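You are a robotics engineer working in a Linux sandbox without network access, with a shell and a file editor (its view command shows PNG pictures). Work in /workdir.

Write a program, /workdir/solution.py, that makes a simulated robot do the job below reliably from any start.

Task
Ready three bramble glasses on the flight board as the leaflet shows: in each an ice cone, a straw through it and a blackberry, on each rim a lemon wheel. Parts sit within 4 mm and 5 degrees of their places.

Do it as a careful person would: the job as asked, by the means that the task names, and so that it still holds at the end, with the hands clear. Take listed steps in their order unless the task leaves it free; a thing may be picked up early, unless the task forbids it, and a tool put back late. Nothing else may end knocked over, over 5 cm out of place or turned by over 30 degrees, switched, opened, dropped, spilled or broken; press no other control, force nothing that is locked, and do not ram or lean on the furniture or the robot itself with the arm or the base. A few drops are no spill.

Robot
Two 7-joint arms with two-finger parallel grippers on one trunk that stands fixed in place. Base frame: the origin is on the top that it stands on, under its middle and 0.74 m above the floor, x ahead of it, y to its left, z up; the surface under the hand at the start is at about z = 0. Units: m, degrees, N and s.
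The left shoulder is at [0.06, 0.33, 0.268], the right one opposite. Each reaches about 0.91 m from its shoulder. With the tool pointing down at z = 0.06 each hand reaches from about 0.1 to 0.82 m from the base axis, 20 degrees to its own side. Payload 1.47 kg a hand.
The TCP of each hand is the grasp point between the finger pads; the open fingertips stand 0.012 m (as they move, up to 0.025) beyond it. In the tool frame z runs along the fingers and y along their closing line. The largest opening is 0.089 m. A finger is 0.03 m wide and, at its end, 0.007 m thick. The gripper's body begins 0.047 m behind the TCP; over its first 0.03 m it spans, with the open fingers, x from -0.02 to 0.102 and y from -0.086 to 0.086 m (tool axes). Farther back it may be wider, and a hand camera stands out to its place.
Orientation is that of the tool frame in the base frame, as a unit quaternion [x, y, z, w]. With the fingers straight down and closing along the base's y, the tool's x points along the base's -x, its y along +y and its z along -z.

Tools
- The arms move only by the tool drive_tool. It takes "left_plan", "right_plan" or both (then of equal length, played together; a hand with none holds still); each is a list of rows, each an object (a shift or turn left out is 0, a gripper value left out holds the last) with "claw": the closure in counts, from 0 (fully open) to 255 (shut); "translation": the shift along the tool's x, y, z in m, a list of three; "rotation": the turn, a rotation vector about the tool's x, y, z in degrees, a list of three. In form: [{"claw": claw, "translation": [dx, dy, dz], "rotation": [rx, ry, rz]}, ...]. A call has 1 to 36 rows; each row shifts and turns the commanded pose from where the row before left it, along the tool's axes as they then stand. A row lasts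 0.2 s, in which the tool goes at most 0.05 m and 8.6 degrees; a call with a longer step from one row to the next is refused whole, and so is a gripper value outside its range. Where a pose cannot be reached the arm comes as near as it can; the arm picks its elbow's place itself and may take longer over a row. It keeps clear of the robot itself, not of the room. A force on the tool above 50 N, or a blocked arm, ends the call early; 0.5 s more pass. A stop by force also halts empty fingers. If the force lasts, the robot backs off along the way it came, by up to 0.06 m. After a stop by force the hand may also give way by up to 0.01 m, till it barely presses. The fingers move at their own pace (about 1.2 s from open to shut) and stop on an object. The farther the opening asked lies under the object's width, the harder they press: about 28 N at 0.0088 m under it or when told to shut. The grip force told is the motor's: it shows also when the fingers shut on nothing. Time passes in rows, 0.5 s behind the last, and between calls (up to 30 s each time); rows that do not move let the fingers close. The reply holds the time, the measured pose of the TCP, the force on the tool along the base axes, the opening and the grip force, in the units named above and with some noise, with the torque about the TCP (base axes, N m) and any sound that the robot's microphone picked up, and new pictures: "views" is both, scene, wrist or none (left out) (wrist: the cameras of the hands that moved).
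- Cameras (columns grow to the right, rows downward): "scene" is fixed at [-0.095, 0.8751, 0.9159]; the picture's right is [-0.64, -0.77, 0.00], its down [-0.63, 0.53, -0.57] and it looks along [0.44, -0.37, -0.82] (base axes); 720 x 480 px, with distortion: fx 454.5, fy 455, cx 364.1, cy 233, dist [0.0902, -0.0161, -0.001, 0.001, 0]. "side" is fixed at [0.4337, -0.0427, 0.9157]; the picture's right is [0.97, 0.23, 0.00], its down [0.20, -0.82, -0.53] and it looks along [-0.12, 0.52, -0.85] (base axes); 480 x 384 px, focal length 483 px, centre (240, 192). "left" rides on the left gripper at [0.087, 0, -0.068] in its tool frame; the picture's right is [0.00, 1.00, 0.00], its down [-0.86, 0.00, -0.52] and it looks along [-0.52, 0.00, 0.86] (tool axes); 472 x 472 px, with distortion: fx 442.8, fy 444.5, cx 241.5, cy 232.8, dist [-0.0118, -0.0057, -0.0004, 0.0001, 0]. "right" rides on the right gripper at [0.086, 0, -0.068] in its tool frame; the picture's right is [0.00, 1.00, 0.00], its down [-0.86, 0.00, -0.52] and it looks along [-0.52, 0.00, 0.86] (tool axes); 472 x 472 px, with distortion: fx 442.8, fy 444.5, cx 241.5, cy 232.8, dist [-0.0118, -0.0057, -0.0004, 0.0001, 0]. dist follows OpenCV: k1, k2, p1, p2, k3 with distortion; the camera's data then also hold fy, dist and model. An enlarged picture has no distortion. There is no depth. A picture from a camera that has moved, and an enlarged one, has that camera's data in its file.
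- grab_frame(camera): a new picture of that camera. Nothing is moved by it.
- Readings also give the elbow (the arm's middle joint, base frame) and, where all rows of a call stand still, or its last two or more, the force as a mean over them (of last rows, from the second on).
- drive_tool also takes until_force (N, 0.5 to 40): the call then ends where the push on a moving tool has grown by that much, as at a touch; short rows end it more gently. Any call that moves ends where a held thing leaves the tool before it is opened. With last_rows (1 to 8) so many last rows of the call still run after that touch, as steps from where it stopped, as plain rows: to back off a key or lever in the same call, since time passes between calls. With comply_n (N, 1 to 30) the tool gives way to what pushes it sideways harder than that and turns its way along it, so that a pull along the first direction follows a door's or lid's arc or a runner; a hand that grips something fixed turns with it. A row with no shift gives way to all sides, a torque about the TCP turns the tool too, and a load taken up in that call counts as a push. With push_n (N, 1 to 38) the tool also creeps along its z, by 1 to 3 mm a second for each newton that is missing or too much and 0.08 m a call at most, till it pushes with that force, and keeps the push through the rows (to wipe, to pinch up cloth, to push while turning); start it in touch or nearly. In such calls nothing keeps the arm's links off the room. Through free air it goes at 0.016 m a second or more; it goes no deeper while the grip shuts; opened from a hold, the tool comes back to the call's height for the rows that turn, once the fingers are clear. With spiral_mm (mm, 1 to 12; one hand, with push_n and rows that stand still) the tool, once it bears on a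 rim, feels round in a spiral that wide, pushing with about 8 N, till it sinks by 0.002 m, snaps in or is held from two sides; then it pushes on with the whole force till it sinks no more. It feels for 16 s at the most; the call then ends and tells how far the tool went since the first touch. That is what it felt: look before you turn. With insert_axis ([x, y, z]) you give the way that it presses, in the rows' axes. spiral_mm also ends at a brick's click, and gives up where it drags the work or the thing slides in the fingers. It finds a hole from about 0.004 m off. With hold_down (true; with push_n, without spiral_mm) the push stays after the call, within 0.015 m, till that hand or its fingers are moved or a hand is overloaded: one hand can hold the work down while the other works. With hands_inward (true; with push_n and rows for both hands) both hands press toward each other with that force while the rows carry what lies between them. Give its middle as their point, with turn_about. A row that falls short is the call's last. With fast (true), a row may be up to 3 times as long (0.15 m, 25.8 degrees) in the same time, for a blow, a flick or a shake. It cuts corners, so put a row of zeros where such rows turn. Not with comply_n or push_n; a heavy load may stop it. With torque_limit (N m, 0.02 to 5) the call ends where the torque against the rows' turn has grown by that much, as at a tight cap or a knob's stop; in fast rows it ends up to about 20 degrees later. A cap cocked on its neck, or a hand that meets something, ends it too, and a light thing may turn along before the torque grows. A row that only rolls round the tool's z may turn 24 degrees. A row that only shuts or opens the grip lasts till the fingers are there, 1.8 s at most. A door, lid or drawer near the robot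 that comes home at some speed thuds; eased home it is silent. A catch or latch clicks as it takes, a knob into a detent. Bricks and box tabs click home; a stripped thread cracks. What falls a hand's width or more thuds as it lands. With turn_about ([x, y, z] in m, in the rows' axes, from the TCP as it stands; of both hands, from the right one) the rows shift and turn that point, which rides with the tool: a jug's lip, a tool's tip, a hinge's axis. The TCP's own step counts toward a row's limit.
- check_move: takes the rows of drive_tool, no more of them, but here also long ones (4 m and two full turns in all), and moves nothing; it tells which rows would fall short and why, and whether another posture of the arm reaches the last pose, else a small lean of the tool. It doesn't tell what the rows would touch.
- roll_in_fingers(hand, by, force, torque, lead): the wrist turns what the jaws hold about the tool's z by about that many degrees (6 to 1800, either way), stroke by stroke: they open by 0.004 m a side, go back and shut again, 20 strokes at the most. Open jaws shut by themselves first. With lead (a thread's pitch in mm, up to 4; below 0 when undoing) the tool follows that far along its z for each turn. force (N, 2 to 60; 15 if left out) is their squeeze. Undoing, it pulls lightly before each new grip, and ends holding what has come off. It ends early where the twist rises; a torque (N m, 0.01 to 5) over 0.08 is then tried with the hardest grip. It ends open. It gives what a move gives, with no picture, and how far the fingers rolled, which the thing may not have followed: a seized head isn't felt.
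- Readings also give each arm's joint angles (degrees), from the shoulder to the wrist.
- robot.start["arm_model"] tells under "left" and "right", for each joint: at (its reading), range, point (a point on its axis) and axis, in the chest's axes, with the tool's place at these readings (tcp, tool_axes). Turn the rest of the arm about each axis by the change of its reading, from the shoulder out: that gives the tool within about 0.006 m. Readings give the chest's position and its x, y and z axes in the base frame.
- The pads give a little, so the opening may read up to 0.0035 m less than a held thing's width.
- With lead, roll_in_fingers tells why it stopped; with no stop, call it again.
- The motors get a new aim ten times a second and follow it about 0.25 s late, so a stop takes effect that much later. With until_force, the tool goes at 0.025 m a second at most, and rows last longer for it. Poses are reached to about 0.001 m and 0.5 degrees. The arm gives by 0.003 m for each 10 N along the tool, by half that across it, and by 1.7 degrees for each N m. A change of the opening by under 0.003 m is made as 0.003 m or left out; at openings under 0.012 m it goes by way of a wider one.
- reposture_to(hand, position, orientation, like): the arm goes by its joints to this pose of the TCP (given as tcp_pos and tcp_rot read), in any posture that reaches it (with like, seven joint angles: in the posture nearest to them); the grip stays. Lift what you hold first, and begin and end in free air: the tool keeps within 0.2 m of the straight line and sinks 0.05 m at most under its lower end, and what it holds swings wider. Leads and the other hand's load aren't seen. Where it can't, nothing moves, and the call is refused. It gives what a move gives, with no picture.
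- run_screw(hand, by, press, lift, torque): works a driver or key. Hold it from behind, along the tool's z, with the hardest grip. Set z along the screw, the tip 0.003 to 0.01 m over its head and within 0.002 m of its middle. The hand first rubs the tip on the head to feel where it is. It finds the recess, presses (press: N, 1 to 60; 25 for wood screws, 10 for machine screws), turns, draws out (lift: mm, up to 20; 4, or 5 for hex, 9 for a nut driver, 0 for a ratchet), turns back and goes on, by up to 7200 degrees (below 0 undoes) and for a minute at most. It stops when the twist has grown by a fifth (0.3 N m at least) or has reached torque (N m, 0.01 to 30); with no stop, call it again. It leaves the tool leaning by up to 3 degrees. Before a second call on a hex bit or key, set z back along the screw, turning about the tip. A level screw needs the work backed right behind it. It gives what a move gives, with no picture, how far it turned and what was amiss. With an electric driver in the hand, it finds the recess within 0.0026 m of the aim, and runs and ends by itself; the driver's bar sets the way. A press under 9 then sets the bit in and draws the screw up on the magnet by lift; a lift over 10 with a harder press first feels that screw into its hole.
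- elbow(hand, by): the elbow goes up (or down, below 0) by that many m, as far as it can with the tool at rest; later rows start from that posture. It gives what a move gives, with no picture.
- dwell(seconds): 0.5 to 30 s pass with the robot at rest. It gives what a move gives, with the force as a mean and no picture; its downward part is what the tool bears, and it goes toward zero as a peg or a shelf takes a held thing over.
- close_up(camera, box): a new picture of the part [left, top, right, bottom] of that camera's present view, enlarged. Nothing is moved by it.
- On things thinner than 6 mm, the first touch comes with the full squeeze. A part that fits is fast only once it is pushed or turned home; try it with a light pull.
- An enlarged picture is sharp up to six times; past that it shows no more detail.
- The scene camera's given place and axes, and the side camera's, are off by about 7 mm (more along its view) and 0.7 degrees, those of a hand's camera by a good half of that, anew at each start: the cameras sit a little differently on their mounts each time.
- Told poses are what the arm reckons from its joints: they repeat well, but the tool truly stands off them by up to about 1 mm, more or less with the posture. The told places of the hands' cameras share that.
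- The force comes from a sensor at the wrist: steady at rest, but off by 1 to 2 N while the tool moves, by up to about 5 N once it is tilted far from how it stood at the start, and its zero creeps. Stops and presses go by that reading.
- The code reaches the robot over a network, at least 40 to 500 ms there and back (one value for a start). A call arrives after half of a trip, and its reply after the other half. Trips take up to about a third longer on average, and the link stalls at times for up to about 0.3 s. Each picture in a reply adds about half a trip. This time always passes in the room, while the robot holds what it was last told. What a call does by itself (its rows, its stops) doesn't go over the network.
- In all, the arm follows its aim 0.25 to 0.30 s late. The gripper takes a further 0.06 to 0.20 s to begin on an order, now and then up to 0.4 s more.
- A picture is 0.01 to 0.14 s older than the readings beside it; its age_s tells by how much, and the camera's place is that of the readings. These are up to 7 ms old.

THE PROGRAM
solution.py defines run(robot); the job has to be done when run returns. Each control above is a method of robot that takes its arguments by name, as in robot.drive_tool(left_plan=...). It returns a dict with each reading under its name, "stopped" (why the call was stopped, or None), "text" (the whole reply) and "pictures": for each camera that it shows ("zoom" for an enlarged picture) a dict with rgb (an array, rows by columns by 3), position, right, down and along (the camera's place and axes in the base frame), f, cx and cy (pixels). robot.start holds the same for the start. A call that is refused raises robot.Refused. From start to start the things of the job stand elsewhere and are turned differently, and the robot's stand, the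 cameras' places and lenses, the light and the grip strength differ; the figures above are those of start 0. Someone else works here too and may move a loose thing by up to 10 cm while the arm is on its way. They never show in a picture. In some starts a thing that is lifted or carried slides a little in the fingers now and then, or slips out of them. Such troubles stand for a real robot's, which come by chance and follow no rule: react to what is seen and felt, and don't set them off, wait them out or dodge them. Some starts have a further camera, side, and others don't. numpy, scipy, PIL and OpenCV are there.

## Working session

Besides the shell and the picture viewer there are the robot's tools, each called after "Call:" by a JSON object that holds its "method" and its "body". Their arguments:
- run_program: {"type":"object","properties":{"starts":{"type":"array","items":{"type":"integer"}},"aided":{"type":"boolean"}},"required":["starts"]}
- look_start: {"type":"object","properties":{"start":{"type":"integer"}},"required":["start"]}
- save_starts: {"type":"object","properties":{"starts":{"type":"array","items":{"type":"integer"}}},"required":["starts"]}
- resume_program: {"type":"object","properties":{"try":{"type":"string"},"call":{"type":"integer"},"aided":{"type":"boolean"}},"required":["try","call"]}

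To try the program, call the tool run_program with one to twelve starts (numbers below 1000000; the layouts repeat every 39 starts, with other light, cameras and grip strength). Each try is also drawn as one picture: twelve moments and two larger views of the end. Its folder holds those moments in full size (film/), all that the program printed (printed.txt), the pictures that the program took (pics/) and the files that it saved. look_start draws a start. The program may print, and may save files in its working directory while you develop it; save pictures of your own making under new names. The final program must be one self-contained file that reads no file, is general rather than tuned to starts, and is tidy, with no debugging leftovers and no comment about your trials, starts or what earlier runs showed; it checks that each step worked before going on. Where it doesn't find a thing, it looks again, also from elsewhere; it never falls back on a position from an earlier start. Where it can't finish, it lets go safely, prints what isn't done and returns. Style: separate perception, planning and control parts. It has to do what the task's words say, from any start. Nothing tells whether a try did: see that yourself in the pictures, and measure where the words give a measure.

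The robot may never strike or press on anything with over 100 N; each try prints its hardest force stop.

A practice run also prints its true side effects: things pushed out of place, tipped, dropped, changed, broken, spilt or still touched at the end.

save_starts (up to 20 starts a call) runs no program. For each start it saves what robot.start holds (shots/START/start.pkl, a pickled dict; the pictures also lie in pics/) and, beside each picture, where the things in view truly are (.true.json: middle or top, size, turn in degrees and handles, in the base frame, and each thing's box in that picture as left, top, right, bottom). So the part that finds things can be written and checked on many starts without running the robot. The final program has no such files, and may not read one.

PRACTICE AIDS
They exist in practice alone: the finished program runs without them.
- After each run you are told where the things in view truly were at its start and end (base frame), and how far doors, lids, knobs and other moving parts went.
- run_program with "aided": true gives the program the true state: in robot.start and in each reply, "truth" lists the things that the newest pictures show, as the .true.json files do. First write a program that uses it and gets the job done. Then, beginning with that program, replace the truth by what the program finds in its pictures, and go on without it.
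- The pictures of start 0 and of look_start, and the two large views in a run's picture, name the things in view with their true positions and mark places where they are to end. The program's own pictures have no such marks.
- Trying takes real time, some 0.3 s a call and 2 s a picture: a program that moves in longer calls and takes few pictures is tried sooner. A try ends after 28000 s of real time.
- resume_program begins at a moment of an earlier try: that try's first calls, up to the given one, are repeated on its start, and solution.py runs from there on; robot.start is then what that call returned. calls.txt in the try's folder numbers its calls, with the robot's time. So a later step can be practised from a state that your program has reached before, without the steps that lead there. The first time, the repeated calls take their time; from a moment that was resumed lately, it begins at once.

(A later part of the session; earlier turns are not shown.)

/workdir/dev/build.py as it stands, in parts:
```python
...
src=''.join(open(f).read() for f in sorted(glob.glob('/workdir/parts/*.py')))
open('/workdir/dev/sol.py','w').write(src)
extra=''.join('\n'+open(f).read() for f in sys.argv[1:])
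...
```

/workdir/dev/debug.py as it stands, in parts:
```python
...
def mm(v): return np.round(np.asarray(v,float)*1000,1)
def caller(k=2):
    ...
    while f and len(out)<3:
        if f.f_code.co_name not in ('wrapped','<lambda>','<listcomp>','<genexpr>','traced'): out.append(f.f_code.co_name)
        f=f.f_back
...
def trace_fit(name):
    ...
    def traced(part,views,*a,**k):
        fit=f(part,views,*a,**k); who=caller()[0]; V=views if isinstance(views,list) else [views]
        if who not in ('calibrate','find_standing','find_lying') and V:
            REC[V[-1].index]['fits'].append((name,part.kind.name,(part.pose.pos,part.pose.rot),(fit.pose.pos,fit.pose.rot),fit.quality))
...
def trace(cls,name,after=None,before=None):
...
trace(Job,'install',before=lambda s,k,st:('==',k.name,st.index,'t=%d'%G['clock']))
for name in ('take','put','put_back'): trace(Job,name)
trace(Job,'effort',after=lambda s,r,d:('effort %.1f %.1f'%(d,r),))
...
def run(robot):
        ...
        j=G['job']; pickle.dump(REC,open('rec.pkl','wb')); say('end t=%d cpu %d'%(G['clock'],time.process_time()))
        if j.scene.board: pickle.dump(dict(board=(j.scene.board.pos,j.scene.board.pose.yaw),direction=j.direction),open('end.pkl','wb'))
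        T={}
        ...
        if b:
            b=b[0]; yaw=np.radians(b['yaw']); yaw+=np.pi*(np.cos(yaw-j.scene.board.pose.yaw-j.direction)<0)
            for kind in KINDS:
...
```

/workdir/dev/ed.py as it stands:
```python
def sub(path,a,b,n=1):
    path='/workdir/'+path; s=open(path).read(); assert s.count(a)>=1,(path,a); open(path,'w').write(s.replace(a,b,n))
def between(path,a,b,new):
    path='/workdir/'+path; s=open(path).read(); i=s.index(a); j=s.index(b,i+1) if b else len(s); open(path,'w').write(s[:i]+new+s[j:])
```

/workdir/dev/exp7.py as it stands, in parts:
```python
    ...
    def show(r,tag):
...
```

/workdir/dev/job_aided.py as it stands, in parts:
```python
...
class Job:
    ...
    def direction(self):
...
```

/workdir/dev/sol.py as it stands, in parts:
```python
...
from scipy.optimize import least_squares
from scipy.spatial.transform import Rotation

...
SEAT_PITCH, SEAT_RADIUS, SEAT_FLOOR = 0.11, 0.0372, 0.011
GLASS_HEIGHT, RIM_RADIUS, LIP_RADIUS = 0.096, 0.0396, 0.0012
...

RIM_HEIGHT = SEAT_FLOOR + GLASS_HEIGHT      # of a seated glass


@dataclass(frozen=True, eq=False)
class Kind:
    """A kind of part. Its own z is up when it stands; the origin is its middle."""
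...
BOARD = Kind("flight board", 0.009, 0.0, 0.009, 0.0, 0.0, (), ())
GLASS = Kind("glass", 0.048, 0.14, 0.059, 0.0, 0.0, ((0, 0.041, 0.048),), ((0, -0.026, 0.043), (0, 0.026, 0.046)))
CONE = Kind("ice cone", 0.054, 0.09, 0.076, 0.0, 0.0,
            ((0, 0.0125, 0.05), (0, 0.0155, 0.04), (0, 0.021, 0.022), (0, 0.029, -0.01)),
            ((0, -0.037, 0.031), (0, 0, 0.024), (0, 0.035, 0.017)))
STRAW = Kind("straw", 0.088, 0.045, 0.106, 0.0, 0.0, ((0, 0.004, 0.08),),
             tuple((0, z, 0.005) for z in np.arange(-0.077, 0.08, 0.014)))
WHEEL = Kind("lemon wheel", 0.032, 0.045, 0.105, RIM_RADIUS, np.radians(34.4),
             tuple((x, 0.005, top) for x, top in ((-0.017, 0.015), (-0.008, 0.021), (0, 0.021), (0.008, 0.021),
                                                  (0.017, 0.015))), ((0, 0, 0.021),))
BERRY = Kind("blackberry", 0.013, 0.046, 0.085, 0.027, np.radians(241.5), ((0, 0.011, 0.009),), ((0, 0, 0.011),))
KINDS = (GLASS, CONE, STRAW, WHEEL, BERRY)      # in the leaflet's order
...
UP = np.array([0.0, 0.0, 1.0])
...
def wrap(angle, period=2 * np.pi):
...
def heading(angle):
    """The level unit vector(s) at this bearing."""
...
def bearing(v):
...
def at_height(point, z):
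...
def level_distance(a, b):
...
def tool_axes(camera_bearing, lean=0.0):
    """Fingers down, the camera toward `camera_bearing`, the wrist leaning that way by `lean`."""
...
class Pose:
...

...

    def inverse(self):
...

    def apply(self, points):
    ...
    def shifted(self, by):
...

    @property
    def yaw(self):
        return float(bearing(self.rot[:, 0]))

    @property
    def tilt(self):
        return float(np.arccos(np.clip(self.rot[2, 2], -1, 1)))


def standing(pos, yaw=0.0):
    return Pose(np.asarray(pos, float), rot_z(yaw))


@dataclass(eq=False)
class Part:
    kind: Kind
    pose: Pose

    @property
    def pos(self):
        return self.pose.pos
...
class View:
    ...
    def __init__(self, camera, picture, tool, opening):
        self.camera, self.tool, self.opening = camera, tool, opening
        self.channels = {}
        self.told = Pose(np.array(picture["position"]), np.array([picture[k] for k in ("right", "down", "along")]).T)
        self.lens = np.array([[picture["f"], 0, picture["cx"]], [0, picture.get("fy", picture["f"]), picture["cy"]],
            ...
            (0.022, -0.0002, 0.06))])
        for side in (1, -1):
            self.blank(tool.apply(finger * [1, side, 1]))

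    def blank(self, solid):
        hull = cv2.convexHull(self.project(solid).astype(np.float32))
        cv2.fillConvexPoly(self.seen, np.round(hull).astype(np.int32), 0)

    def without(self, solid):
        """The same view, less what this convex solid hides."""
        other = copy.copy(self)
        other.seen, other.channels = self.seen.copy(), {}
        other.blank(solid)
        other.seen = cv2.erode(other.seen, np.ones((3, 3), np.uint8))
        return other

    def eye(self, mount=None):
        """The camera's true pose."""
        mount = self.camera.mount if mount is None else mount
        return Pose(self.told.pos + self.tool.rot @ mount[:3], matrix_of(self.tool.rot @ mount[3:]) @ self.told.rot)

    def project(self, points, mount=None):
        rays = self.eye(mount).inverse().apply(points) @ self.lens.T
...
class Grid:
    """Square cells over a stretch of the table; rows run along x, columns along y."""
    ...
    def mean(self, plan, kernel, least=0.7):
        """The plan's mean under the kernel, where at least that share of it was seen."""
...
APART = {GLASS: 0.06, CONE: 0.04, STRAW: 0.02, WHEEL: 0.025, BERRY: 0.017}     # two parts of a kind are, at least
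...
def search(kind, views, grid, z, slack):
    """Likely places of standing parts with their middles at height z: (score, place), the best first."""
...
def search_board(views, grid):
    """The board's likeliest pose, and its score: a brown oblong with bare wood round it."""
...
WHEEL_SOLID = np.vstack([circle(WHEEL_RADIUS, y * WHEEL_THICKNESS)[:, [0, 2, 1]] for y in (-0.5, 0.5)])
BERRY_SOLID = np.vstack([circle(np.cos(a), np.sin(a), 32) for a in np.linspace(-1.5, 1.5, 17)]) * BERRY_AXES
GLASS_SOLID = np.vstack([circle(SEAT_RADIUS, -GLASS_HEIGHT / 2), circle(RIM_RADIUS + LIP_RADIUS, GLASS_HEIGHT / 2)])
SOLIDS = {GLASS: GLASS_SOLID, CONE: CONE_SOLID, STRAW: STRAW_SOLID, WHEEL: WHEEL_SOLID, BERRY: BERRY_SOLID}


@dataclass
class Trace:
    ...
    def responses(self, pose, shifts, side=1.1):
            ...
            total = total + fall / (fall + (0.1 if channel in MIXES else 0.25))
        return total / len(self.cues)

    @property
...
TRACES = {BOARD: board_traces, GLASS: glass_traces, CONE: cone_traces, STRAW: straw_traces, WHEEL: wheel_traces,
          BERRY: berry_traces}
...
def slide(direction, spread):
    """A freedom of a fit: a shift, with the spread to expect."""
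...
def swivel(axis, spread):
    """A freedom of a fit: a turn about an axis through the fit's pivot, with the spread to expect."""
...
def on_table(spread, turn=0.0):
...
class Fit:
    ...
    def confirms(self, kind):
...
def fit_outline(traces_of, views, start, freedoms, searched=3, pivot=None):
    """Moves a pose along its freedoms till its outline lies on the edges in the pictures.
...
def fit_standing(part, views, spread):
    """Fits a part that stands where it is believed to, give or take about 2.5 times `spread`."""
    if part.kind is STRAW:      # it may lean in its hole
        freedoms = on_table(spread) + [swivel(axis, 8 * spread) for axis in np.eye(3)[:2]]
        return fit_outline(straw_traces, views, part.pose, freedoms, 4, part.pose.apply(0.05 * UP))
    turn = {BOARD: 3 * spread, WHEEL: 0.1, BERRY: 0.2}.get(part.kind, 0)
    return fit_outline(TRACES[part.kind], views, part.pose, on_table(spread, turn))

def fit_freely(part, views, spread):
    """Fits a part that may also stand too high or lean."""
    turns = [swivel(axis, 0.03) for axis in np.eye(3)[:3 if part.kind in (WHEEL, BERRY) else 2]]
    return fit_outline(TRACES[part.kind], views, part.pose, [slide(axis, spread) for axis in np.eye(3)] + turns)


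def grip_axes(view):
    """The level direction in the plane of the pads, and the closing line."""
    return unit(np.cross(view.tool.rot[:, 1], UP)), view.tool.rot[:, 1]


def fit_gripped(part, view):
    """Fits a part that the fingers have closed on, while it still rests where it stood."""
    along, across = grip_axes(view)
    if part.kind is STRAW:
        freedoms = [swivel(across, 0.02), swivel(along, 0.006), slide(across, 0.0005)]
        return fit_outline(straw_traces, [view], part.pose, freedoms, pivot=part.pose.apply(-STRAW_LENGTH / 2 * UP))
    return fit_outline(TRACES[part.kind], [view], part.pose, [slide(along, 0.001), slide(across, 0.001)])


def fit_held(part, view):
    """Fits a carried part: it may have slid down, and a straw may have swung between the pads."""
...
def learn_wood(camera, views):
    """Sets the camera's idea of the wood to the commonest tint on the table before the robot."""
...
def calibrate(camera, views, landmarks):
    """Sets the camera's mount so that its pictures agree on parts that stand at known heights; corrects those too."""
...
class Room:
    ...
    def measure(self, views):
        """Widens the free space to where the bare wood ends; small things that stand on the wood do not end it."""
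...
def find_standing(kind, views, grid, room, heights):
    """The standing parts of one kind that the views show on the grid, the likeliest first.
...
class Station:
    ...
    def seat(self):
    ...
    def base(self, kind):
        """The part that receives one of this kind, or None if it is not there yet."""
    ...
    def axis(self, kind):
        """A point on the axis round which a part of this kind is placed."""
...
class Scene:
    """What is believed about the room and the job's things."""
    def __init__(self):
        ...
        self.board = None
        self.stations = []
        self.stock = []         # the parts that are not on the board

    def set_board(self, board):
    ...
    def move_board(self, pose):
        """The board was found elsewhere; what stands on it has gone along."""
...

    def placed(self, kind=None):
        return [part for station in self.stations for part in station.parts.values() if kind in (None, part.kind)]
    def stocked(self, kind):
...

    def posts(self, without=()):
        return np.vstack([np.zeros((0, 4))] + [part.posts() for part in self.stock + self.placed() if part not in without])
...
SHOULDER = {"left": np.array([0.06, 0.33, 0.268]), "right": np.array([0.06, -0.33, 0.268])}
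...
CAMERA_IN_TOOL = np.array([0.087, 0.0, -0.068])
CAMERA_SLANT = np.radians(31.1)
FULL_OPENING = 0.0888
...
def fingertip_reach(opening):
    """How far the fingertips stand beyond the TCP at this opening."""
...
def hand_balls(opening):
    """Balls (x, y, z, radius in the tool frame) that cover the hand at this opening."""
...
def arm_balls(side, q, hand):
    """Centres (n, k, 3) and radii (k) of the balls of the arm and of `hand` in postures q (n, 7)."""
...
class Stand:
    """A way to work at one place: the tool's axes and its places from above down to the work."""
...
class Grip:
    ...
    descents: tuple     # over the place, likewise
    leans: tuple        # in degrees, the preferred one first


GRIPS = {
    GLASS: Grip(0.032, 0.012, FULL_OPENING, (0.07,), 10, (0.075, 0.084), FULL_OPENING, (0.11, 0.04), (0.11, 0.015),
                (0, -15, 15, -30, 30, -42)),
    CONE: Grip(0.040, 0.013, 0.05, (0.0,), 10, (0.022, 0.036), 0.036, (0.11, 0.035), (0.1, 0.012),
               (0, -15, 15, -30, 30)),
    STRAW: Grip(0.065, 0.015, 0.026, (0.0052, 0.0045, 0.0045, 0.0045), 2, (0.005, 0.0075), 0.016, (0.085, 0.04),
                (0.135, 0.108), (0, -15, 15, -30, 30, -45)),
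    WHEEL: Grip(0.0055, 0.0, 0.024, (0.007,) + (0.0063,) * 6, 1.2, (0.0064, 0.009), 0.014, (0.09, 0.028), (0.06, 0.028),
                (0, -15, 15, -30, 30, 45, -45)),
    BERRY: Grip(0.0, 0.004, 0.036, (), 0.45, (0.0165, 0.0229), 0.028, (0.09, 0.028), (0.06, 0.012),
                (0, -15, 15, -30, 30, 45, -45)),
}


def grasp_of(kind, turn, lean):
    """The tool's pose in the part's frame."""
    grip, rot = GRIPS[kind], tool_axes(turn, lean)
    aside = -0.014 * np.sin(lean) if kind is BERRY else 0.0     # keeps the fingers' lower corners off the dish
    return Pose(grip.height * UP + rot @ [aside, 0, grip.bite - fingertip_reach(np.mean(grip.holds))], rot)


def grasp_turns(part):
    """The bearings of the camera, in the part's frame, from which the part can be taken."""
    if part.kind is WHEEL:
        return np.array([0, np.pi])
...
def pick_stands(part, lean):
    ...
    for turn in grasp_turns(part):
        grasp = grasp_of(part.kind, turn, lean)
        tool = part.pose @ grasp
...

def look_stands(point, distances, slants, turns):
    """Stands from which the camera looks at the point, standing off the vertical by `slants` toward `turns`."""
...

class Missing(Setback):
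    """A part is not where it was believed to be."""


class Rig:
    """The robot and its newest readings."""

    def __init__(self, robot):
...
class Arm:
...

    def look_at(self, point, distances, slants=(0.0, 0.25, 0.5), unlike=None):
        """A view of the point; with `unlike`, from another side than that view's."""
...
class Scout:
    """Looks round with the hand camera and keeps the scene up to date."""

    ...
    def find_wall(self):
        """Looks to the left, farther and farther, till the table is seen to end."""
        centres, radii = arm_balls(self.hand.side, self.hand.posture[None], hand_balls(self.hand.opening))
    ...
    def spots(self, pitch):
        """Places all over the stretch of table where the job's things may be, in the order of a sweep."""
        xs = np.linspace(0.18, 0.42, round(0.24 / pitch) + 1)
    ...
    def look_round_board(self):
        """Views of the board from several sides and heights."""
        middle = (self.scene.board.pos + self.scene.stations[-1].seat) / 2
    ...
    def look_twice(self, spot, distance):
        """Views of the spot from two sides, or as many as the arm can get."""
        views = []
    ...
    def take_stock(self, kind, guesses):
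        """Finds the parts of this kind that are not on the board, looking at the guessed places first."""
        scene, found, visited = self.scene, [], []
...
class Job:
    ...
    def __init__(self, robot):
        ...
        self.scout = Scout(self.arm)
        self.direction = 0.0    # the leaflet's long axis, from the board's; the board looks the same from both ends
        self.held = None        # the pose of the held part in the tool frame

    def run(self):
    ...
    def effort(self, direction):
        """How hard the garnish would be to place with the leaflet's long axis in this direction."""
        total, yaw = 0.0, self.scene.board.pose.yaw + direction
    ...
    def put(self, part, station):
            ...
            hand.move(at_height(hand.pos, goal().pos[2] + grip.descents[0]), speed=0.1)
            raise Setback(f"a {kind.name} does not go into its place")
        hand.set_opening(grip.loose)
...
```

View /workdir/pics/m1.png

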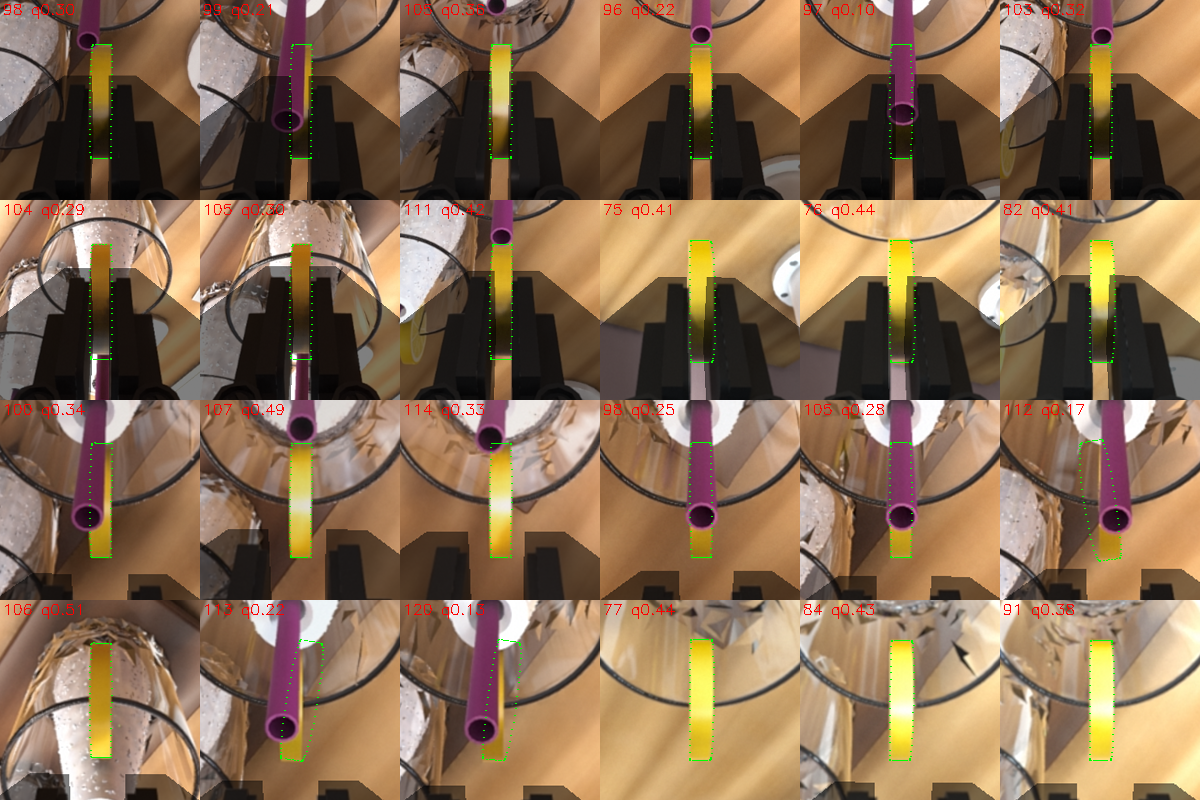

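```bash
cd /workdir && python3 - <<'E'
import sys; sys.path.insert(0,'/workdir/dev')
from ed import *
sub('parts/00_head.py','from scipy.spatial.transform','from scipy.spatial import ConvexHull\nfrom scipy.spatial.transform')
# ---- views
sub('parts/20_view.py','        self.channels = {}\n','        self.channels, self.occluders = {}, []\n')
between('parts/20_view.py','        for side in (1, -1):\n            self.blank','    def eye(self','''        for side in (1, -1):
            hull = cv2.convexHull(self.project(tool.apply(finger * [1, side, 1])).astype(np.float32))
            cv2.fillConvexPoly(self.seen, np.round(hull).astype(np.int32), 0)

    def among(self, parts):
        """The same view, knowing that these parts may stand in the way."""
        other = copy.copy(self)
        other.occluders = parts
        return other

    def hides(self, points):
        """For each point, whether its line of sight passes through one of the occluders."""
        hidden = np.zeros(len(points), bool)
        for part in self.occluders:
            faces, frame = FACES[part.kind], part.pose.inverse()
            near, far = (frame.apply(p) @ faces[:, :3].T + faces[:, 3] - 0.0012 for p in (points, self.eye().pos))
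            crossing = near / (near - far + 1e-12)
            hidden |= np.where(far < near, crossing, 0).max(1) < np.where(far > near, crossing, 1).min(1)
        return hidden

''')
sub('parts/23_fit.py','''WHEEL: WHEEL_SOLID, BERRY: BERRY_SOLID}
''','''WHEEL: WHEEL_SOLID, BERRY: BERRY_SOLID}
FACES = {kind: np.unique(ConvexHull(solid).equations.round(6), axis=0) for kind, solid in SOLIDS.items()}
''')
sub('parts/23_fit.py','        return total / len(self.cues)\n','        return np.where(self.view.hides(points)[:, None], np.nan, total / len(self.cues))\n')
between('parts/23_fit.py','    if part.kind is STRAW:      # it may lean','    turn = {BOARD','')
between('parts/23_fit.py','def fit_freely','def grip_axes','''def fit_freely(part, views, spread):
    """Fits a part that may also stand higher or lower, or lean; this takes views from two sides."""
    kind, leans = part.kind, [swivel(axis, 0.04) for axis in np.eye(3)[:2]]
    if kind is STRAW:
        freedoms = on_table(spread) + leans + [slide(UP, 0.002)]
        return fit_outline(straw_traces, views, part.pose, freedoms, 4, part.pose.apply(0.05 * UP))
    turns = {WHEEL: leans + [swivel(UP, 0.1)], BERRY: [swivel(UP, 0.3)]}.get(kind, [])
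    rise = slide(UP, 2 * spread if kind is BERRY else spread)
    return fit_outline(TRACES[kind], views, part.pose, on_table(spread) + [rise] + turns)


def fit_resting(part, views, spread):
    """Fits a loose part; it is taken to stand as believed unless the views clearly say otherwise."""
    plain = fit_standing(part, views, spread)
    free = fit_freely(Part(part.kind, plain.pose), views, 0.003)
    return free if free.quality > plain.quality + 0.06 else plain


''')
# ---- scene
sub('parts/26_scene.py','''    def posts(self, without=()):''','''    def hiding(self, part):
        """The placed parts that can hide this one. Glasses are seen through, but they confuse the board's outline."""
        return [other for other in self.placed() if other is not part and (other.kind is not GLASS or part is self.board)]

    def forget(self, part):
        self.stock = [other for other in self.stock if other is not part]
        for station in self.stations:
            station.parts = {kind: other for kind, other in station.parts.items() if other is not part}

    def posts(self, without=()):''')
sub('parts/26_scene.py','''        self.stations = []
''','''        self.direction = 0.0    # the leaflet's long axis, from the board's; the board looks the same from both ends
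        self.stations = []
''')
sub('parts/26_scene.py','''    def placed(self, kind=None):''','''    @property
    def yaw(self):
        return self.board.pose.yaw + self.direction

    def places(self, kind, station):
        """The poses at which a part of this kind is wanted now.

        A falling berry wedges the cone aside, and can be let down but not raised: till it is in, the cone leads."""
        centre = station.axis(kind)
        if kind is CONE and BERRY not in station.parts:
            centre = centre + CONE_LEAD * heading(self.yaw + BERRY.bearing)
        return final_poses(kind, centre, self.yaw)

    def misfit(self, part, station):
        """How far a placed part is from its place, as a shift and as an angle."""
        place = self.places(part.kind, station)[0]
        turn = abs(wrap(part.pose.yaw - place.yaw, np.pi)) if part.kind is WHEEL else 0.0
        return part.pos - place.pos, max(part.pose.tilt, turn)

    def placed(self, kind=None):''')
sub('parts/00_head.py','''RIM_HEIGHT = SEAT_FLOOR + GLASS_HEIGHT      # of a seated glass
''','''RIM_HEIGHT = SEAT_FLOOR + GLASS_HEIGHT      # of a seated glass
WEDGE_RATIO = 4.4       # a berry between cone and glass sinks this many times as far as the cone moves away
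CONE_LEAD = 0.002       # a cone is first set this far toward the berry's side
TOLERANCE, ANGLE_TOLERANCE = 0.004, np.radians(5)
''')
# ---- handling
between('parts/35_handling.py','    leans: tuple ','def grasp_turns','''    leans: tuple        # in degrees, the preferred one first
    aside: float = 0.0  # leaning fingers shift by this times the lean's sine, to keep their lower corners high


GRIPS = {
    GLASS: Grip(0.032, 0.012, FULL_OPENING, (0.07,), 10, (0.075, 0.084), FULL_OPENING, (0.11, 0.04), (0.11, 0.015),
                (0, -15, 15, -30, 30, -42)),
    CONE: Grip(0.040, 0.013, 0.05, (0.0,), 10, (0.022, 0.036), 0.036, (0.11, 0.035), (0.1, 0.012),
               (0, -15, 15, -30, 30)),
    STRAW: Grip(0.065, 0.015, 0.026, (0.0052, 0.0045, 0.0045, 0.0045), 2, (0.005, 0.0075), 0.016, (0.085, 0.04),
                (0.135, 0.108), (0, -15, 15, -30, 30, -45)),
    WHEEL: Grip(0.0055, 0.0, 0.024, (0.007,) + (0.0063,) * 6, 1.2, (0.0064, 0.009), 0.014, (0.09, 0.028), (0.06, 0.028),
                (0, -15, 15, -30, 30, 45, -45)),
    BERRY: Grip(0.0, 0.004, 0.036, (), 0.45, (0.0165, 0.0229), 0.028, (0.09, 0.028), (0.06, 0.012),
                (0, -15, 15, -30, 30, 45, -45), aside=0.014),
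}
CONE_TIP = Grip(0.0465, 0.003, 0.033, (0.02,), 5, (0.02, 0.028), 0.033, (0.085, 0.015), (), (0, -15, 15, -30, 30, 45, -45))


def grasp_of(grip, turn, lean):
    """The tool's pose in the part's frame."""
    rot = tool_axes(turn, lean)
    offset = [-grip.aside * np.sin(lean), 0, grip.bite - fingertip_reach(np.mean(grip.holds))]
    return Pose(grip.height * UP + rot @ offset, rot)


''')
sub('parts/35_handling.py','grasp_of(part.kind, turn, lean)','grasp_of(GRIPS[part.kind], turn, lean)')
between('parts/35_handling.py','def look_stands',None,'''def cone_tip_stands(cone, berry):
    """Stands to pinch a cone's top from, round its straw, such that closing does not push it toward the berry."""
    frame, stands = standing(cone.pos, bearing(berry.pos - cone.pos)), []
    for turn in (0, np.pi):
        for lean in np.radians(CONE_TIP.leans):
            tool = frame @ grasp_of(CONE_TIP, turn, lean)
            stands.append(Stand(tool.rot, [tool.pos + CONE_TIP.rises[0] * UP, tool.pos], cost=abs(lean)))
    return stands


def look_stands(point, distances, slants, turns, toward=None):
    """Stands from which the camera looks at the point, standing off the vertical by `slants` toward `turns`."""
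    stands = []
    for rank, distance in enumerate(distances):
        for slant in slants:
            for turn in turns:
                rot = tool_axes(turn, slant - CAMERA_SLANT)
                along = rot @ [-np.sin(CAMERA_SLANT), 0, np.cos(CAMERA_SLANT)]
                place = point - distance * along - rot @ CAMERA_IN_TOOL
                cost = 0.5 * rank + 2 * abs(slant - slants[0]) + (0 if toward is None else 2 - 2 * np.cos(turn - toward))
                stands.append(Stand(rot, [place], cost))
    return stands


''')
between('parts/40_control.py','    def look_at',None,'''    def go_to_best(self, stands, opening=None, without=(), load=None):
        balls = hand_balls(opening or self.hand.opening)
        return self.travel(best_stands(self.space(without), stands, balls, self.hand.posture), load)

    def look_at(self, point, distances, slants=(0.0, 0.25, 0.5), toward=None, unlike=None):
        """A view of the point, if possible from the bearing `toward`; with `unlike`, from another side than that view."""
        turns = np.radians(np.arange(0.0, 360, 30))
        if unlike:
            turns = turns[np.cos(turns - bearing(unlike.tool.rot[:, 0])) < 0.3]
        self.go_to_best(look_stands(np.asarray(point, float), distances, slants, turns, toward))
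        return self.hand.view()


''')
sub('parts/40_control.py','''class Missing(Setback):
    """A part is not where it was believed to be."""
''','''class Missing(Setback):
    """A thing is not where it was believed to be."""

    def __init__(self, kind):
        super().__init__(f"a {kind.name} was not found")
        self.kind = kind
''')
E
cat > parts/50_job.py <<'E'
# ======================================================================================
# The job: getting to know the table
# ======================================================================================

PARKED = np.radians([-75, -20, 0, 110, 0, 90, 0.0])     # the right arm, out of the left one's way
TABLE = ((-0.05, -0.55), (0.68, 1.08))                  # corners of the stretch that is searched
LEAST_BOARD_SCORE = 0.6


class Scout:
    """Looks round with the hand camera and keeps the scene up to date."""

    def __init__(self, arm):
        self.arm, self.hand, self.scene, self.room = arm, arm.hand, arm.scene, arm.scene.room

    def survey(self):
        scene, camera = self.scene, self.hand.camera
        views = self.find_wall() + self.sweep()
        learn_wood(camera, views)
        self.room.measure(views)
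        scene.set_board(Part(BOARD, self.find_board(views)))
        glasses = [Part(GLASS, standing(place))
                   for score, place in search(GLASS, views, Grid(*TABLE), GLASS.stock_height, 0.005)[:3] if score > 0.3]
        round_board = self.look_round_board()
        calibrate(camera, views + round_board, [scene.board] + glasses)
        for kind in KINDS:
            guesses = find_standing(kind, views, Grid(*TABLE), self.room, [kind.stock_height])
            self.take_stock(kind, [part.pos for part in guesses])
        self.room.clutter_y = min([part.pos[1] for part in scene.stock]
                                  + [station.seat[1] for station in scene.stations]) - 0.06
        for glass in scene.stocked(GLASS)[:1]:
            close = self.look_twice(at_height(glass.pos, GLASS_HEIGHT), 0.2)
            calibrate(camera, views + round_board + close, [scene.board] + scene.stocked(GLASS))

    def find_wall(self):
        """Looks to the left, farther and farther, till the table is seen to end."""
        centres, radii = arm_balls(self.hand.side, self.hand.posture[None], hand_balls(self.hand.opening))
        self.room.wall_y = max(self.room.wall_y, (centres[0, :, 1] + radii).max() + 0.015)
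        views = []
        for _ in range(4):
            before = self.room.wall_y
            views.append(self.arm.look_at((0.3, min(before + 0.12, 0.9), 0), (0.55, 0.6), (0.55, 0.7)))
            learn_wood(self.hand.camera, views)
            self.room.measure(views)
            if self.room.wall_y < before + 0.03:
                break
        return views

    def spots(self, pitch):
        """Places all over the stretch of table where the job's things may be, in the order of a sweep."""
        xs = np.linspace(0.18, 0.42, round(0.24 / pitch) + 1)
        ys = self.room.wall_y - 0.16 - np.arange(0, 0.73, pitch)
        return [np.array([x, y, 0.0]) for row, y in enumerate(ys) for x in xs[::(-1) ** row]]

    def sweep(self, distance=0.48):
        views = []
        for spot in self.spots(0.24):
            with suppress(Setback):
                views.append(self.arm.look_at(spot, (distance, distance + 0.06)))
        return views

    def find_board(self, views):
        for distance in (0.42, 0.54, None):
            score, pose = search_board(views, Grid(*TABLE, 0.004)) if views else (0, None)
            if score > LEAST_BOARD_SCORE:
                return pose
            if distance:
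                views = self.sweep(distance)
        raise Missing(BOARD)

    def find_board_again(self):
        board = self.scene.board
        views = self.look_twice(board.pos, 0.5)
        found = self.find_board(views)
        found = standing(found.pos, board.pose.yaw + wrap(found.yaw - board.pose.yaw, np.pi))
        views += self.look_twice(found.pos, 0.4)
        self.scene.move_board(fit_standing(Part(BOARD, found), views, 0.005).pose)

    def look_round_board(self):
        """Views of the board from several sides and heights."""
        middle = (self.scene.board.pos + self.scene.stations[-1].seat) / 2
        outward, views = bearing(middle - SHOULDER[self.hand.side]), []
        for turn, height, lean in ((-110, 0.22, 0), (0, 0.22, 0), (110, 0.22, 0), (45, 0.14, -20), (-45, 0.3, -20)):
            stands = [Stand(tool_axes(outward + np.radians(turn + off), np.radians(lean)), [middle + (height + up) * UP],
                            cost=abs(off) / 30 + 10 * up) for off in (0, -20, 20, -40, 40) for up in (0, 0.05, 0.1)]
            with suppress(Setback):
                self.arm.go_to_best(stands)
                views.append(self.hand.view())
        return views

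    def look_twice(self, spot, distance, slants=(0.3, 0.15, 0.5), sides=(None, None)):
        """Views of the spot from two sides, or as many as the arm can get."""
        views = []
        for side in sides:
            with suppress(Setback):
                views.append(self.arm.look_at(spot, distance * np.array([1, 1.2, 1.45]), slants, side, *views))
        return views

    def take_stock(self, kind, guesses):
        """Finds the parts of this kind that are not on the board, looking at the guessed places first."""
        scene, found, visited = self.scene, [], []
        wanted = len(scene.stations) - len(scene.placed(kind))
        for spot in guesses + self.spots(0.18):
            if len(found) >= wanted:
                break
            if any(level_distance(spot, other) < APART[kind] for other in visited + [part.pos for part in found]):
                continue
            visited.append(spot)
            views = self.look_twice(at_height(spot, kind.stock_height), 0.33)
            grid = Grid(spot[:2] - 0.2, spot[:2] + 0.2)
            for part in find_standing(kind, views, grid, self.room, [kind.stock_height]) if views else []:
                if all(level_distance(part.pos, other.pos) > APART[kind] for other in found + scene.placed(kind)):
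                    fit = fit_resting(part, views, 0.001)
                    if fit.confirms(kind):
                        found.append(Part(kind, fit.pose))
        scene.stock = [part for part in scene.stock if part.kind is not kind] + found[:wanted]

    def inspect(self, station, kinds):
        """Measures these parts of the station from two sides, and from farther off if one does not show.

        Heights are counted from the glass's rim. Returns the parts that were not seen."""
        scene, glass = self.scene, station.parts[GLASS]
        unseen = [station.parts[kind] for kind in kinds]
        side = scene.yaw + kinds[-1].bearing
        sides = (side - 1.1, side + 1.1) if kinds[-1].offset else (None, None)
        for distance, slants in ((0.22, (0.45, 0.3, 0.6)), (0.28, (0.3, 0.15, 0.7))):
            views = self.look_twice(at_height(station.seat, 0.11), distance, slants, sides)

            def measured(fit_of, part):
                return fit_of(part, [view.among(scene.hiding(part)) for view in views], 0.003)

            board = measured(fit_standing, scene.board) if GLASS in kinds else None
            if board and board.confirms(BOARD):
                scene.move_board(board.pose)
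            rim = measured(fit_freely, glass)
            if not rim.confirms(GLASS):
                continue
            level = 0.0 if glass in unseen else GLASS.final_height - rim.pose.pos[2]
            glass.pose = rim.pose.shifted(level * UP)
            for part in list(unseen):
                fit = rim if part is glass else measured(fit_freely, part)
                if fit.confirms(part.kind):
                    part.pose = fit.pose.shifted(level * UP)
                    unseen.remove(part)
            if not unseen:
                break
        return unseen


# ======================================================================================
# The job: taking a part and putting it in its place
# ======================================================================================

class Handler:
    """Takes parts up and puts them down, looking and feeling at each stage."""

    def __init__(self, arm):
        self.arm, self.hand, self.scene = arm, arm.hand, arm.scene
        self.load = None        # the held part
        self.held = None        # its pose in the tool frame
        self.origin = None      # its pose before it was taken

    @staticmethod
    def receivers(kind, station):
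        """What the fingers may come close to when they work on a part of this kind at the station."""
        return [station.parts.get(GLASS), station.base(kind)]

    def hover(self, tool, height):
        self.hand.settle_at(tool.pos + height * UP, tool.rot)

    def sight(self, part, spread, view):
        """Measures where a resting part stands; it has to be there."""
        others = self.scene.hiding(part) + ([self.load] if self.load else [])
        fit = fit_standing(part, [view.among(others)], spread)
        if not fit.confirms(part.kind):
            raise Missing(part.kind)
        if part is self.scene.board:
            self.scene.move_board(fit.pose)
        part.pose = fit.pose

    def sight_load(self, view):
        """Measures how the held part sits in the fingers now."""
        load = self.load
        load.pose = view.tool @ self.held
        fit = fit_held(load, view.among(self.scene.hiding(load)))
        if fit.confirms(load.kind):
            load.pose, self.held = fit.pose, view.tool.inverse() @ fit.pose

    def close(self, grip):
        """Closes the fingers; tells whether they hold something of the right width."""
        hand = self.hand
        if grip.asks:
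            hand.close_on(grip.asks, grip.squeeze)
        else:
            hand.close_gently(*grip.holds, grip.squeeze)
        return grip.holds[0] < hand.opening < grip.holds[1] + 0.001 and hand.squeeze > grip.squeeze / 2

    def take(self, part, station):
        hand, kind, grip = self.hand, part.kind, GRIPS[part.kind]
        hand.set_opening(grip.wide)
        place_space = self.arm.space([part] + self.receivers(kind, station))
        pick_space = place_space if station.parts.get(kind) is part else self.arm.space([part])
        grasp = self.arm.travel(plan_pick(part, self.scene.places(kind, station), pick_space, place_space, hand.posture)).note
        for rise, spread in zip(grip.rises, (0.003, 0.0015)):
            self.hover(part.pose @ grasp, rise)
            self.sight(part, spread, hand.view())
        tool = part.pose @ grasp
        self.hover(tool, grip.rises[-1])
        if (hand.feel_toward(tool.pos, 3) and hand.pos[2] > tool.pos[2] + 0.004) or not self.close(grip):
            raise Missing(kind)
        fit = fit_gripped(part, hand.view().among(self.scene.hiding(part)))
        self.scene.forget(part)
        self.load, self.origin = part, part.pose
        self.held = hand.pose.inverse() @ (fit.pose if fit.confirms(kind) else part.pose)
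        hand.move(hand.pos + grip.rises[0] * UP, speed=0.1)
        self.sight_load(hand.view())

    def put(self, station):
        hand, part = self.hand, self.load
        kind, grip = part.kind, GRIPS[part.kind]
        stands = place_stands(kind, self.scene.places(kind, station), self.held.inverse())
        chosen = self.arm.go_to_best(stands, grip.loose, self.receivers(kind, station), part).note

        def place():
            return min(self.scene.places(kind, station), key=lambda pose: np.linalg.norm(pose.rot - chosen.rot))

        def goal():
            return release_pose(kind, place(), self.held.inverse())

        for trial in (0, 0.0015, -0.0015):
            view = hand.view()
            self.sight_load(view)
            self.sight(station.base(kind), 0.0025, view)
            self.hover(goal(), grip.descents[-1])
            view = hand.view()
            self.sight_load(view)
            if kind is not GLASS:
                self.sight(station.base(kind), 0.001, view)
            if self.lower(goal().shifted(trial * grip_axes(view)[0])):
                part.pose, station.parts[kind] = place(), part
                self.let_go(grip.loose, 0.07)
                return
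            hand.move(at_height(hand.pos, goal().pos[2] + grip.descents[0]), speed=0.1)
        raise Setback(f"a {kind.name} does not go into its place")

    def lower(self, tool):
        """Lowers the load from just over its place till it rests; tells whether it has gone all the way."""
        hand, kind = self.hand, self.load.kind
        self.hover(tool, GRIPS[kind].descents[-1])
        if kind is BERRY:
            hand.feel_toward(tool.pos, 3, 0.015)
            return hand.pos[2] < tool.pos[2] + 0.004
        hand.feel_toward(tool.pos - 0.006 * UP, 3, 0.015)
        if kind is GLASS and hand.pos[2] > tool.pos[2] + 0.003:
            hand.feel_round(6, 0.005)
        if kind is CONE and hand.pos[2] < tool.pos[2] + 0.006:
            hand.settle_at(at_height(tool.pos, hand.pos[2] + 0.0003), tool.rot, 0.02)
        return hand.pos[2] < tool.pos[2] + (0.003 if kind is GLASS else 0.006)

    def let_go(self, opening, rise):
        self.hand.set_opening(opening)
        self.load = None
        self.hand.move(self.hand.pos + rise * UP, speed=0.1)

    def put_back(self):
        hand, part, grip = self.hand, self.load, GRIPS[self.load.kind]
        part.pose = hand.pose @ self.held
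        tool = self.origin @ self.held.inverse()
        self.arm.go_to_best([Stand(tool.rot, [tool.pos + grip.rises[0] * UP, tool.pos])], grip.wide, load=part)
        self.sight_load(hand.view())
        tool = self.origin @ self.held.inverse()
        self.hover(tool, grip.rises[0])
        hand.feel_toward(tool.pos - 0.003 * UP, 3)
        part.pose = self.origin
        self.scene.stock.append(part)
        self.let_go(grip.wide, grip.rises[0])

    def ease_cone(self, station, sink):
        """Shifts the cone away from the berry that rides on its flank, so that the berry sinks by about this much."""
        hand, cone, berry = self.hand, station.parts[CONE], station.parts[BERRY]
        hand.set_opening(CONE_TIP.wide)
        stand = self.arm.go_to_best(cone_tip_stands(cone, berry), without=[cone, berry, station.parts[GLASS]])
        before = cone.pos
        with suppress(Missing):
            self.sight(cone, 0.001, hand.view())
        tool = Pose(stand.path[-1] + cone.pos - before, stand.rot)
        self.hover(tool, CONE_TIP.rises[-1])
        if not hand.feel_toward(tool.pos, 3) and self.close(CONE_TIP):
            shift = sink / WEDGE_RATIO * heading(bearing(cone.pos - berry.pos))
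            hand.move(hand.pos + shift, speed=0.002)
            for part in (cone, station.parts.get(STRAW)):
                if part:
                    part.pose = part.pose.shifted(shift)
            berry.pose = berry.pose.shifted(-sink * UP)
        self.let_go(CONE_TIP.loose, CONE_TIP.rises[0])


# ======================================================================================
# The job: its steps, their checks, and what is done after a setback
# ======================================================================================

CLOSE_ENOUGH = {GLASS: 0.0045, CONE: 0.0013, STRAW: 0.0035, WHEEL: 0.003, BERRY: 0.002}


class Job:
    ATTEMPTS = 6

    def __init__(self, robot):
        rig, self.scene = Rig(robot), Scene()
        self.hand, spare = Hand(rig, "left"), Hand(rig, "right")
        self.arm, self.spare_arm = Arm(self.hand, spare, self.scene), Arm(spare, self.hand, self.scene)
        self.scout, self.handler = Scout(self.arm), Handler(self.arm)

    def run(self):
        self.spare_arm.travel([Stand(None, [], posture=PARKED)])
        self.scout.survey()
        self.scene.direction = min((0.0, np.pi), key=self.effort)
        for kind in KINDS:
            for station in self.scene.stations:
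                if station.base(kind) and (kind is not BERRY or CONE in station.parts):
                    self.install(kind, station)
        self.hand.set_opening(FULL_OPENING)
        self.arm.look_at(self.scene.board.pos + 0.1 * UP, (0.42, 0.48))

    def effort(self, direction):
        """How hard the garnish would be to place with the leaflet's long axis in this direction."""
        scene = self.scene
        total, yaw = 0.0, scene.board.pose.yaw + direction
        for kind in (WHEEL, BERRY):
            for station in scene.stations:
                part = self.nearest(kind, station)
                if part is None:
                    continue
                built = [Part(k, final_poses(k, s.seat, yaw)[0]).posts() for s in scene.stations
                         for k in KINDS[:KINDS.index(kind)] if (k, s) != (GLASS, station)]
                others = [p.posts() for p in scene.stocked(WHEEL) + scene.stocked(BERRY) if p is not part]
                space = replace(self.arm.space(), posts=np.vstack(built + others))
                options = plan_pick(part, final_poses(kind, station.seat, yaw), space, space, self.hand.posture)
                total += options[0].cost if options else 30
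        return total

    def nearest(self, kind, station):
        return min(self.scene.stocked(kind), key=lambda part: level_distance(part.pos, station.seat), default=None)

    def install(self, kind, station):
        """Works at one step till it is seen to be done, or till the attempts are used up."""
        for _ in range(self.ATTEMPTS):
            try:
                if self.attempt(kind, station):
                    return
            except Setback as setback:
                self.recover(kind, setback)

    def attempt(self, kind, station):
        """Brings a part, or corrects the one that is there; tells whether nothing more is to be done about it."""
        part = station.parts.get(kind) or self.nearest(kind, station)
        if part is None:
            return True
        if kind is BERRY and kind in station.parts:
            self.handler.ease_cone(station, 0.8 * self.scene.misfit(part, station)[0][2])
        else:
            self.handler.take(part, station)
            self.handler.put(station)
        if self.scout.inspect(station, [kind]):
            self.scene.forget(part)
            raise Missing(kind)
        shift, angle = self.scene.misfit(part, station)
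        if kind is BERRY:
            return shift[2] < CLOSE_ENOUGH[kind]
        if kind is CONE:
            return level_distance(shift, (0, 0)) < CLOSE_ENOUGH[kind] and abs(shift[2]) < TOLERANCE
        return np.linalg.norm(shift) < CLOSE_ENOUGH[kind] and angle < 1.4 * ANGLE_TOLERANCE

    def recover(self, kind, setback):
        """Empties the hand and finds again what has gone astray."""
        handler, last_seen = self.handler, self.hand.pos
        if handler.load and not isinstance(setback, Dropped):
            handler.put_back()
        else:
            handler.let_go(GRIPS[kind].wide, 0.03)
        if isinstance(setback, Missing) and setback.kind is BOARD:
            self.scout.find_board_again()
        elif isinstance(setback, Dropped) or (isinstance(setback, Missing) and setback.kind is kind):
            self.scout.take_stock(kind, [last_seen] + [part.pos for part in self.scene.stocked(kind)])


def run(robot):
    Job(robot).run()
E
python3 - <<'E'
import sys; sys.path.insert(0,'/workdir/dev')
from ed import *
sub('dev/debug.py',"for name in ('take','put','put_back'): trace(Job,name)","""for name in ('take','put','put_back'): trace(Handler,name)
trace(Handler,'ease_cone',before=lambda s,st,sink:('  ease %.1f'%(sink*1000),))
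trace(Scout,'inspect',after=lambda s,r,st,kinds:('  MISFIT',*['%s %s %.0f'%(k.name,mm(s.scene.misfit(st.parts[k],st)[0]),np.degrees(s.scene.misfit(st.parts[k],st)[1])) for k in kinds],'UNSEEN '+str([p.kind.name for p in r]) if r else ''))
trace(Scout,'find_board_again',after=lambda s,r:('board again',mm(s.scene.board.pos)))""")
sub('dev/debug.py',"direction=j.direction","direction=j.scene.direction")
sub('dev/debug.py',"-j.direction)","-j.scene.direction)")
sub('dev/debug.py',"not in ('wrapped',","not in ('measured','sight','go_to_best','wrapped',")
sub('dev/debug.py',"not in ('calibrate',","not in ('fit_resting','calibrate',")
E
python3 dev/build.py dev/debug.py; python3 -m pyflakes dev/sol.py 2>/dev/null | head
```

```text
(no output)
```

Call:
{"method": "run_program", "body": {"starts": [1,8], "aided": true}}

```text
start 1: the program ran to its end; ended at 1491 s after 989 calls; force stops 0; side effects: none; picture: runs/039_start1/film.png
truly, at the start (base frame, m): flight board middle [0.258, 0.394, 0.009], turned -96.0 degrees; serving glass middle [0.085, 0.576, 0.048], turned -146.0 degrees; ice cone middle [0.231, 0.142, 0.054], turned -97.0 degrees; purple straw middle [0.242, -0.007, 0.088], turned -101.0 degrees; garnish blackberry middle [0.405, 0.357, 0.013], turned -4.0 degrees; lemon wheel middle [0.424, 0.542, 0.032], turned -12.0 degrees; serving glass middle [0.232, 0.691, 0.048], turned 21.0 degrees; ice cone middle [0.32, 0.131, 0.054], turned -27.0 degrees; purple straw middle [0.286, -0.015, 0.088], turned -101.0 degrees; garnish blackberry middle [0.41, 0.311, 0.013], turned 5.0 degrees; lemon wheel middle [0.414, 0.498, 0.032], turned -12.0 degrees; serving glass middle [0.487, 0.688, 0.048], turned -118.0 degrees; ice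 cone middle [0.41, 0.12, 0.054], turned 43.0 degrees; purple straw middle [0.331, -0.024, 0.088], turned -101.0 degrees; garnish blackberry middle [0.416, 0.266, 0.013], turned 14.0 degrees; lemon wheel middle [0.405, 0.454, 0.032], turned -12.0 degrees
truly, at the end (base frame, m): flight board middle [0.255, 0.393, 0.009], turned -96.0 degrees; serving glass middle [0.244, 0.282, 0.059], turned 125.0 degrees; ice cone middle [0.245, 0.282, 0.076], turned -72.0 degrees; purple straw middle [0.246, 0.281, 0.106], turned -73.0 degrees; garnish blackberry middle [0.277, 0.377, 0.085], turned 55.0 degrees; lemon wheel middle [0.247, 0.536, 0.105], turned -61.0 degrees; serving glass middle [0.254, 0.392, 0.059], turned -47.0 degrees; ice cone middle [0.253, 0.391, 0.076], turned 24.0 degrees; purple straw middle [0.254, 0.39, 0.106], turned -44.0 degrees; garnish blackberry middle [0.269, 0.27, 0.086], turned 65.0 degrees; lemon wheel middle [0.235, 0.426, 0.105], turned -61.0 degrees; serving glass middle [0.267, 0.501, 0.059], turned -124.0 degrees; ice cone middle [0.268, 0.5, 0.076], turned 96.0 degrees; purple straw middle [0.268, 0.499, 0.106], turned -6.0 degrees; garnish blackberry middle [0.422, 0.264, 0.013], turned 4.0 degrees; lemon wheel middle [0.225, 0.316, 0.105], turned -62.0 degrees

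start 8: the program ran to its end; ended at 1383 s after 1133 calls; force stops 0; side effects: none; picture: runs/039_start8/film.png
truly, at the start (base frame, m): flight board middle [0.288, 0.083, 0.009], turned -96.0 degrees; serving glass middle [0.284, 0.329, 0.048], turned -84.0 degrees; ice cone middle [0.257, -0.177, 0.054], turned -91.0 degrees; purple straw middle [0.394, -0.285, 0.088], turned -108.0 degrees; garnish blackberry middle [0.438, 0.053, 0.013], turned -13.0 degrees; lemon wheel middle [0.413, 0.236, 0.032], turned 9.0 degrees; serving glass middle [0.53, 0.373, 0.048], turned -116.0 degrees; ice cone middle [0.347, -0.179, 0.054], turned -21.0 degrees; purple straw middle [0.437, -0.299, 0.088], turned -107.0 degrees; garnish blackberry middle [0.436, 0.007, 0.013], turned -4.0 degrees; lemon wheel middle [0.42, 0.191, 0.032], turned 9.0 degrees; serving glass middle [0.195, 0.439, 0.048], turned 102.0 degrees; ice cone middle [0.437, -0.18, 0.054], turned 49.0 degrees; purple straw middle [0.48, -0.313, 0.088], turned -108.0 degrees; garnish blackberry middle [0.434, -0.039, 0.013], turned 5.0 degrees; lemon wheel middle [0.427, 0.147, 0.032], turned 9.0 degrees
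truly, at the end (base frame, m): flight board middle [0.286, 0.081, 0.009], turned -95.0 degrees; serving glass middle [0.295, 0.19, 0.059], turned -111.0 degrees; ice cone middle [0.295, 0.19, 0.076], turned -36.0 degrees; purple straw middle [0.296, 0.189, 0.106], turned -7.0 degrees; garnish blackberry middle [0.318, 0.175, 0.086], turned 58.0 degrees; lemon wheel middle [0.413, 0.236, 0.032], turned 9.0 degrees; serving glass middle [0.276, -0.03, 0.059], turned 144.0 degrees; ice cone middle [0.277, -0.031, 0.076], turned -11.0 degrees; purple straw middle [0.276, -0.031, 0.106], turned -115.0 degrees; garnish blackberry middle [0.44, 0.005, 0.013], turned -2.0 degrees; lemon wheel middle [0.277, 0.224, 0.105], turned -61.0 degrees; serving glass middle [0.196, 0.443, 0.048], turned 109.0 degrees; ice cone middle [0.437, -0.18, 0.054], turned 49.0 degrees; purple straw middle [0.48, -0.313, 0.088], turned -107.0 degrees; garnish blackberry middle [0.442, -0.041, 0.013], turned 15.0 degrees; lemon wheel middle [0.258, 0.005, 0.105], turned -61.0 degrees
```

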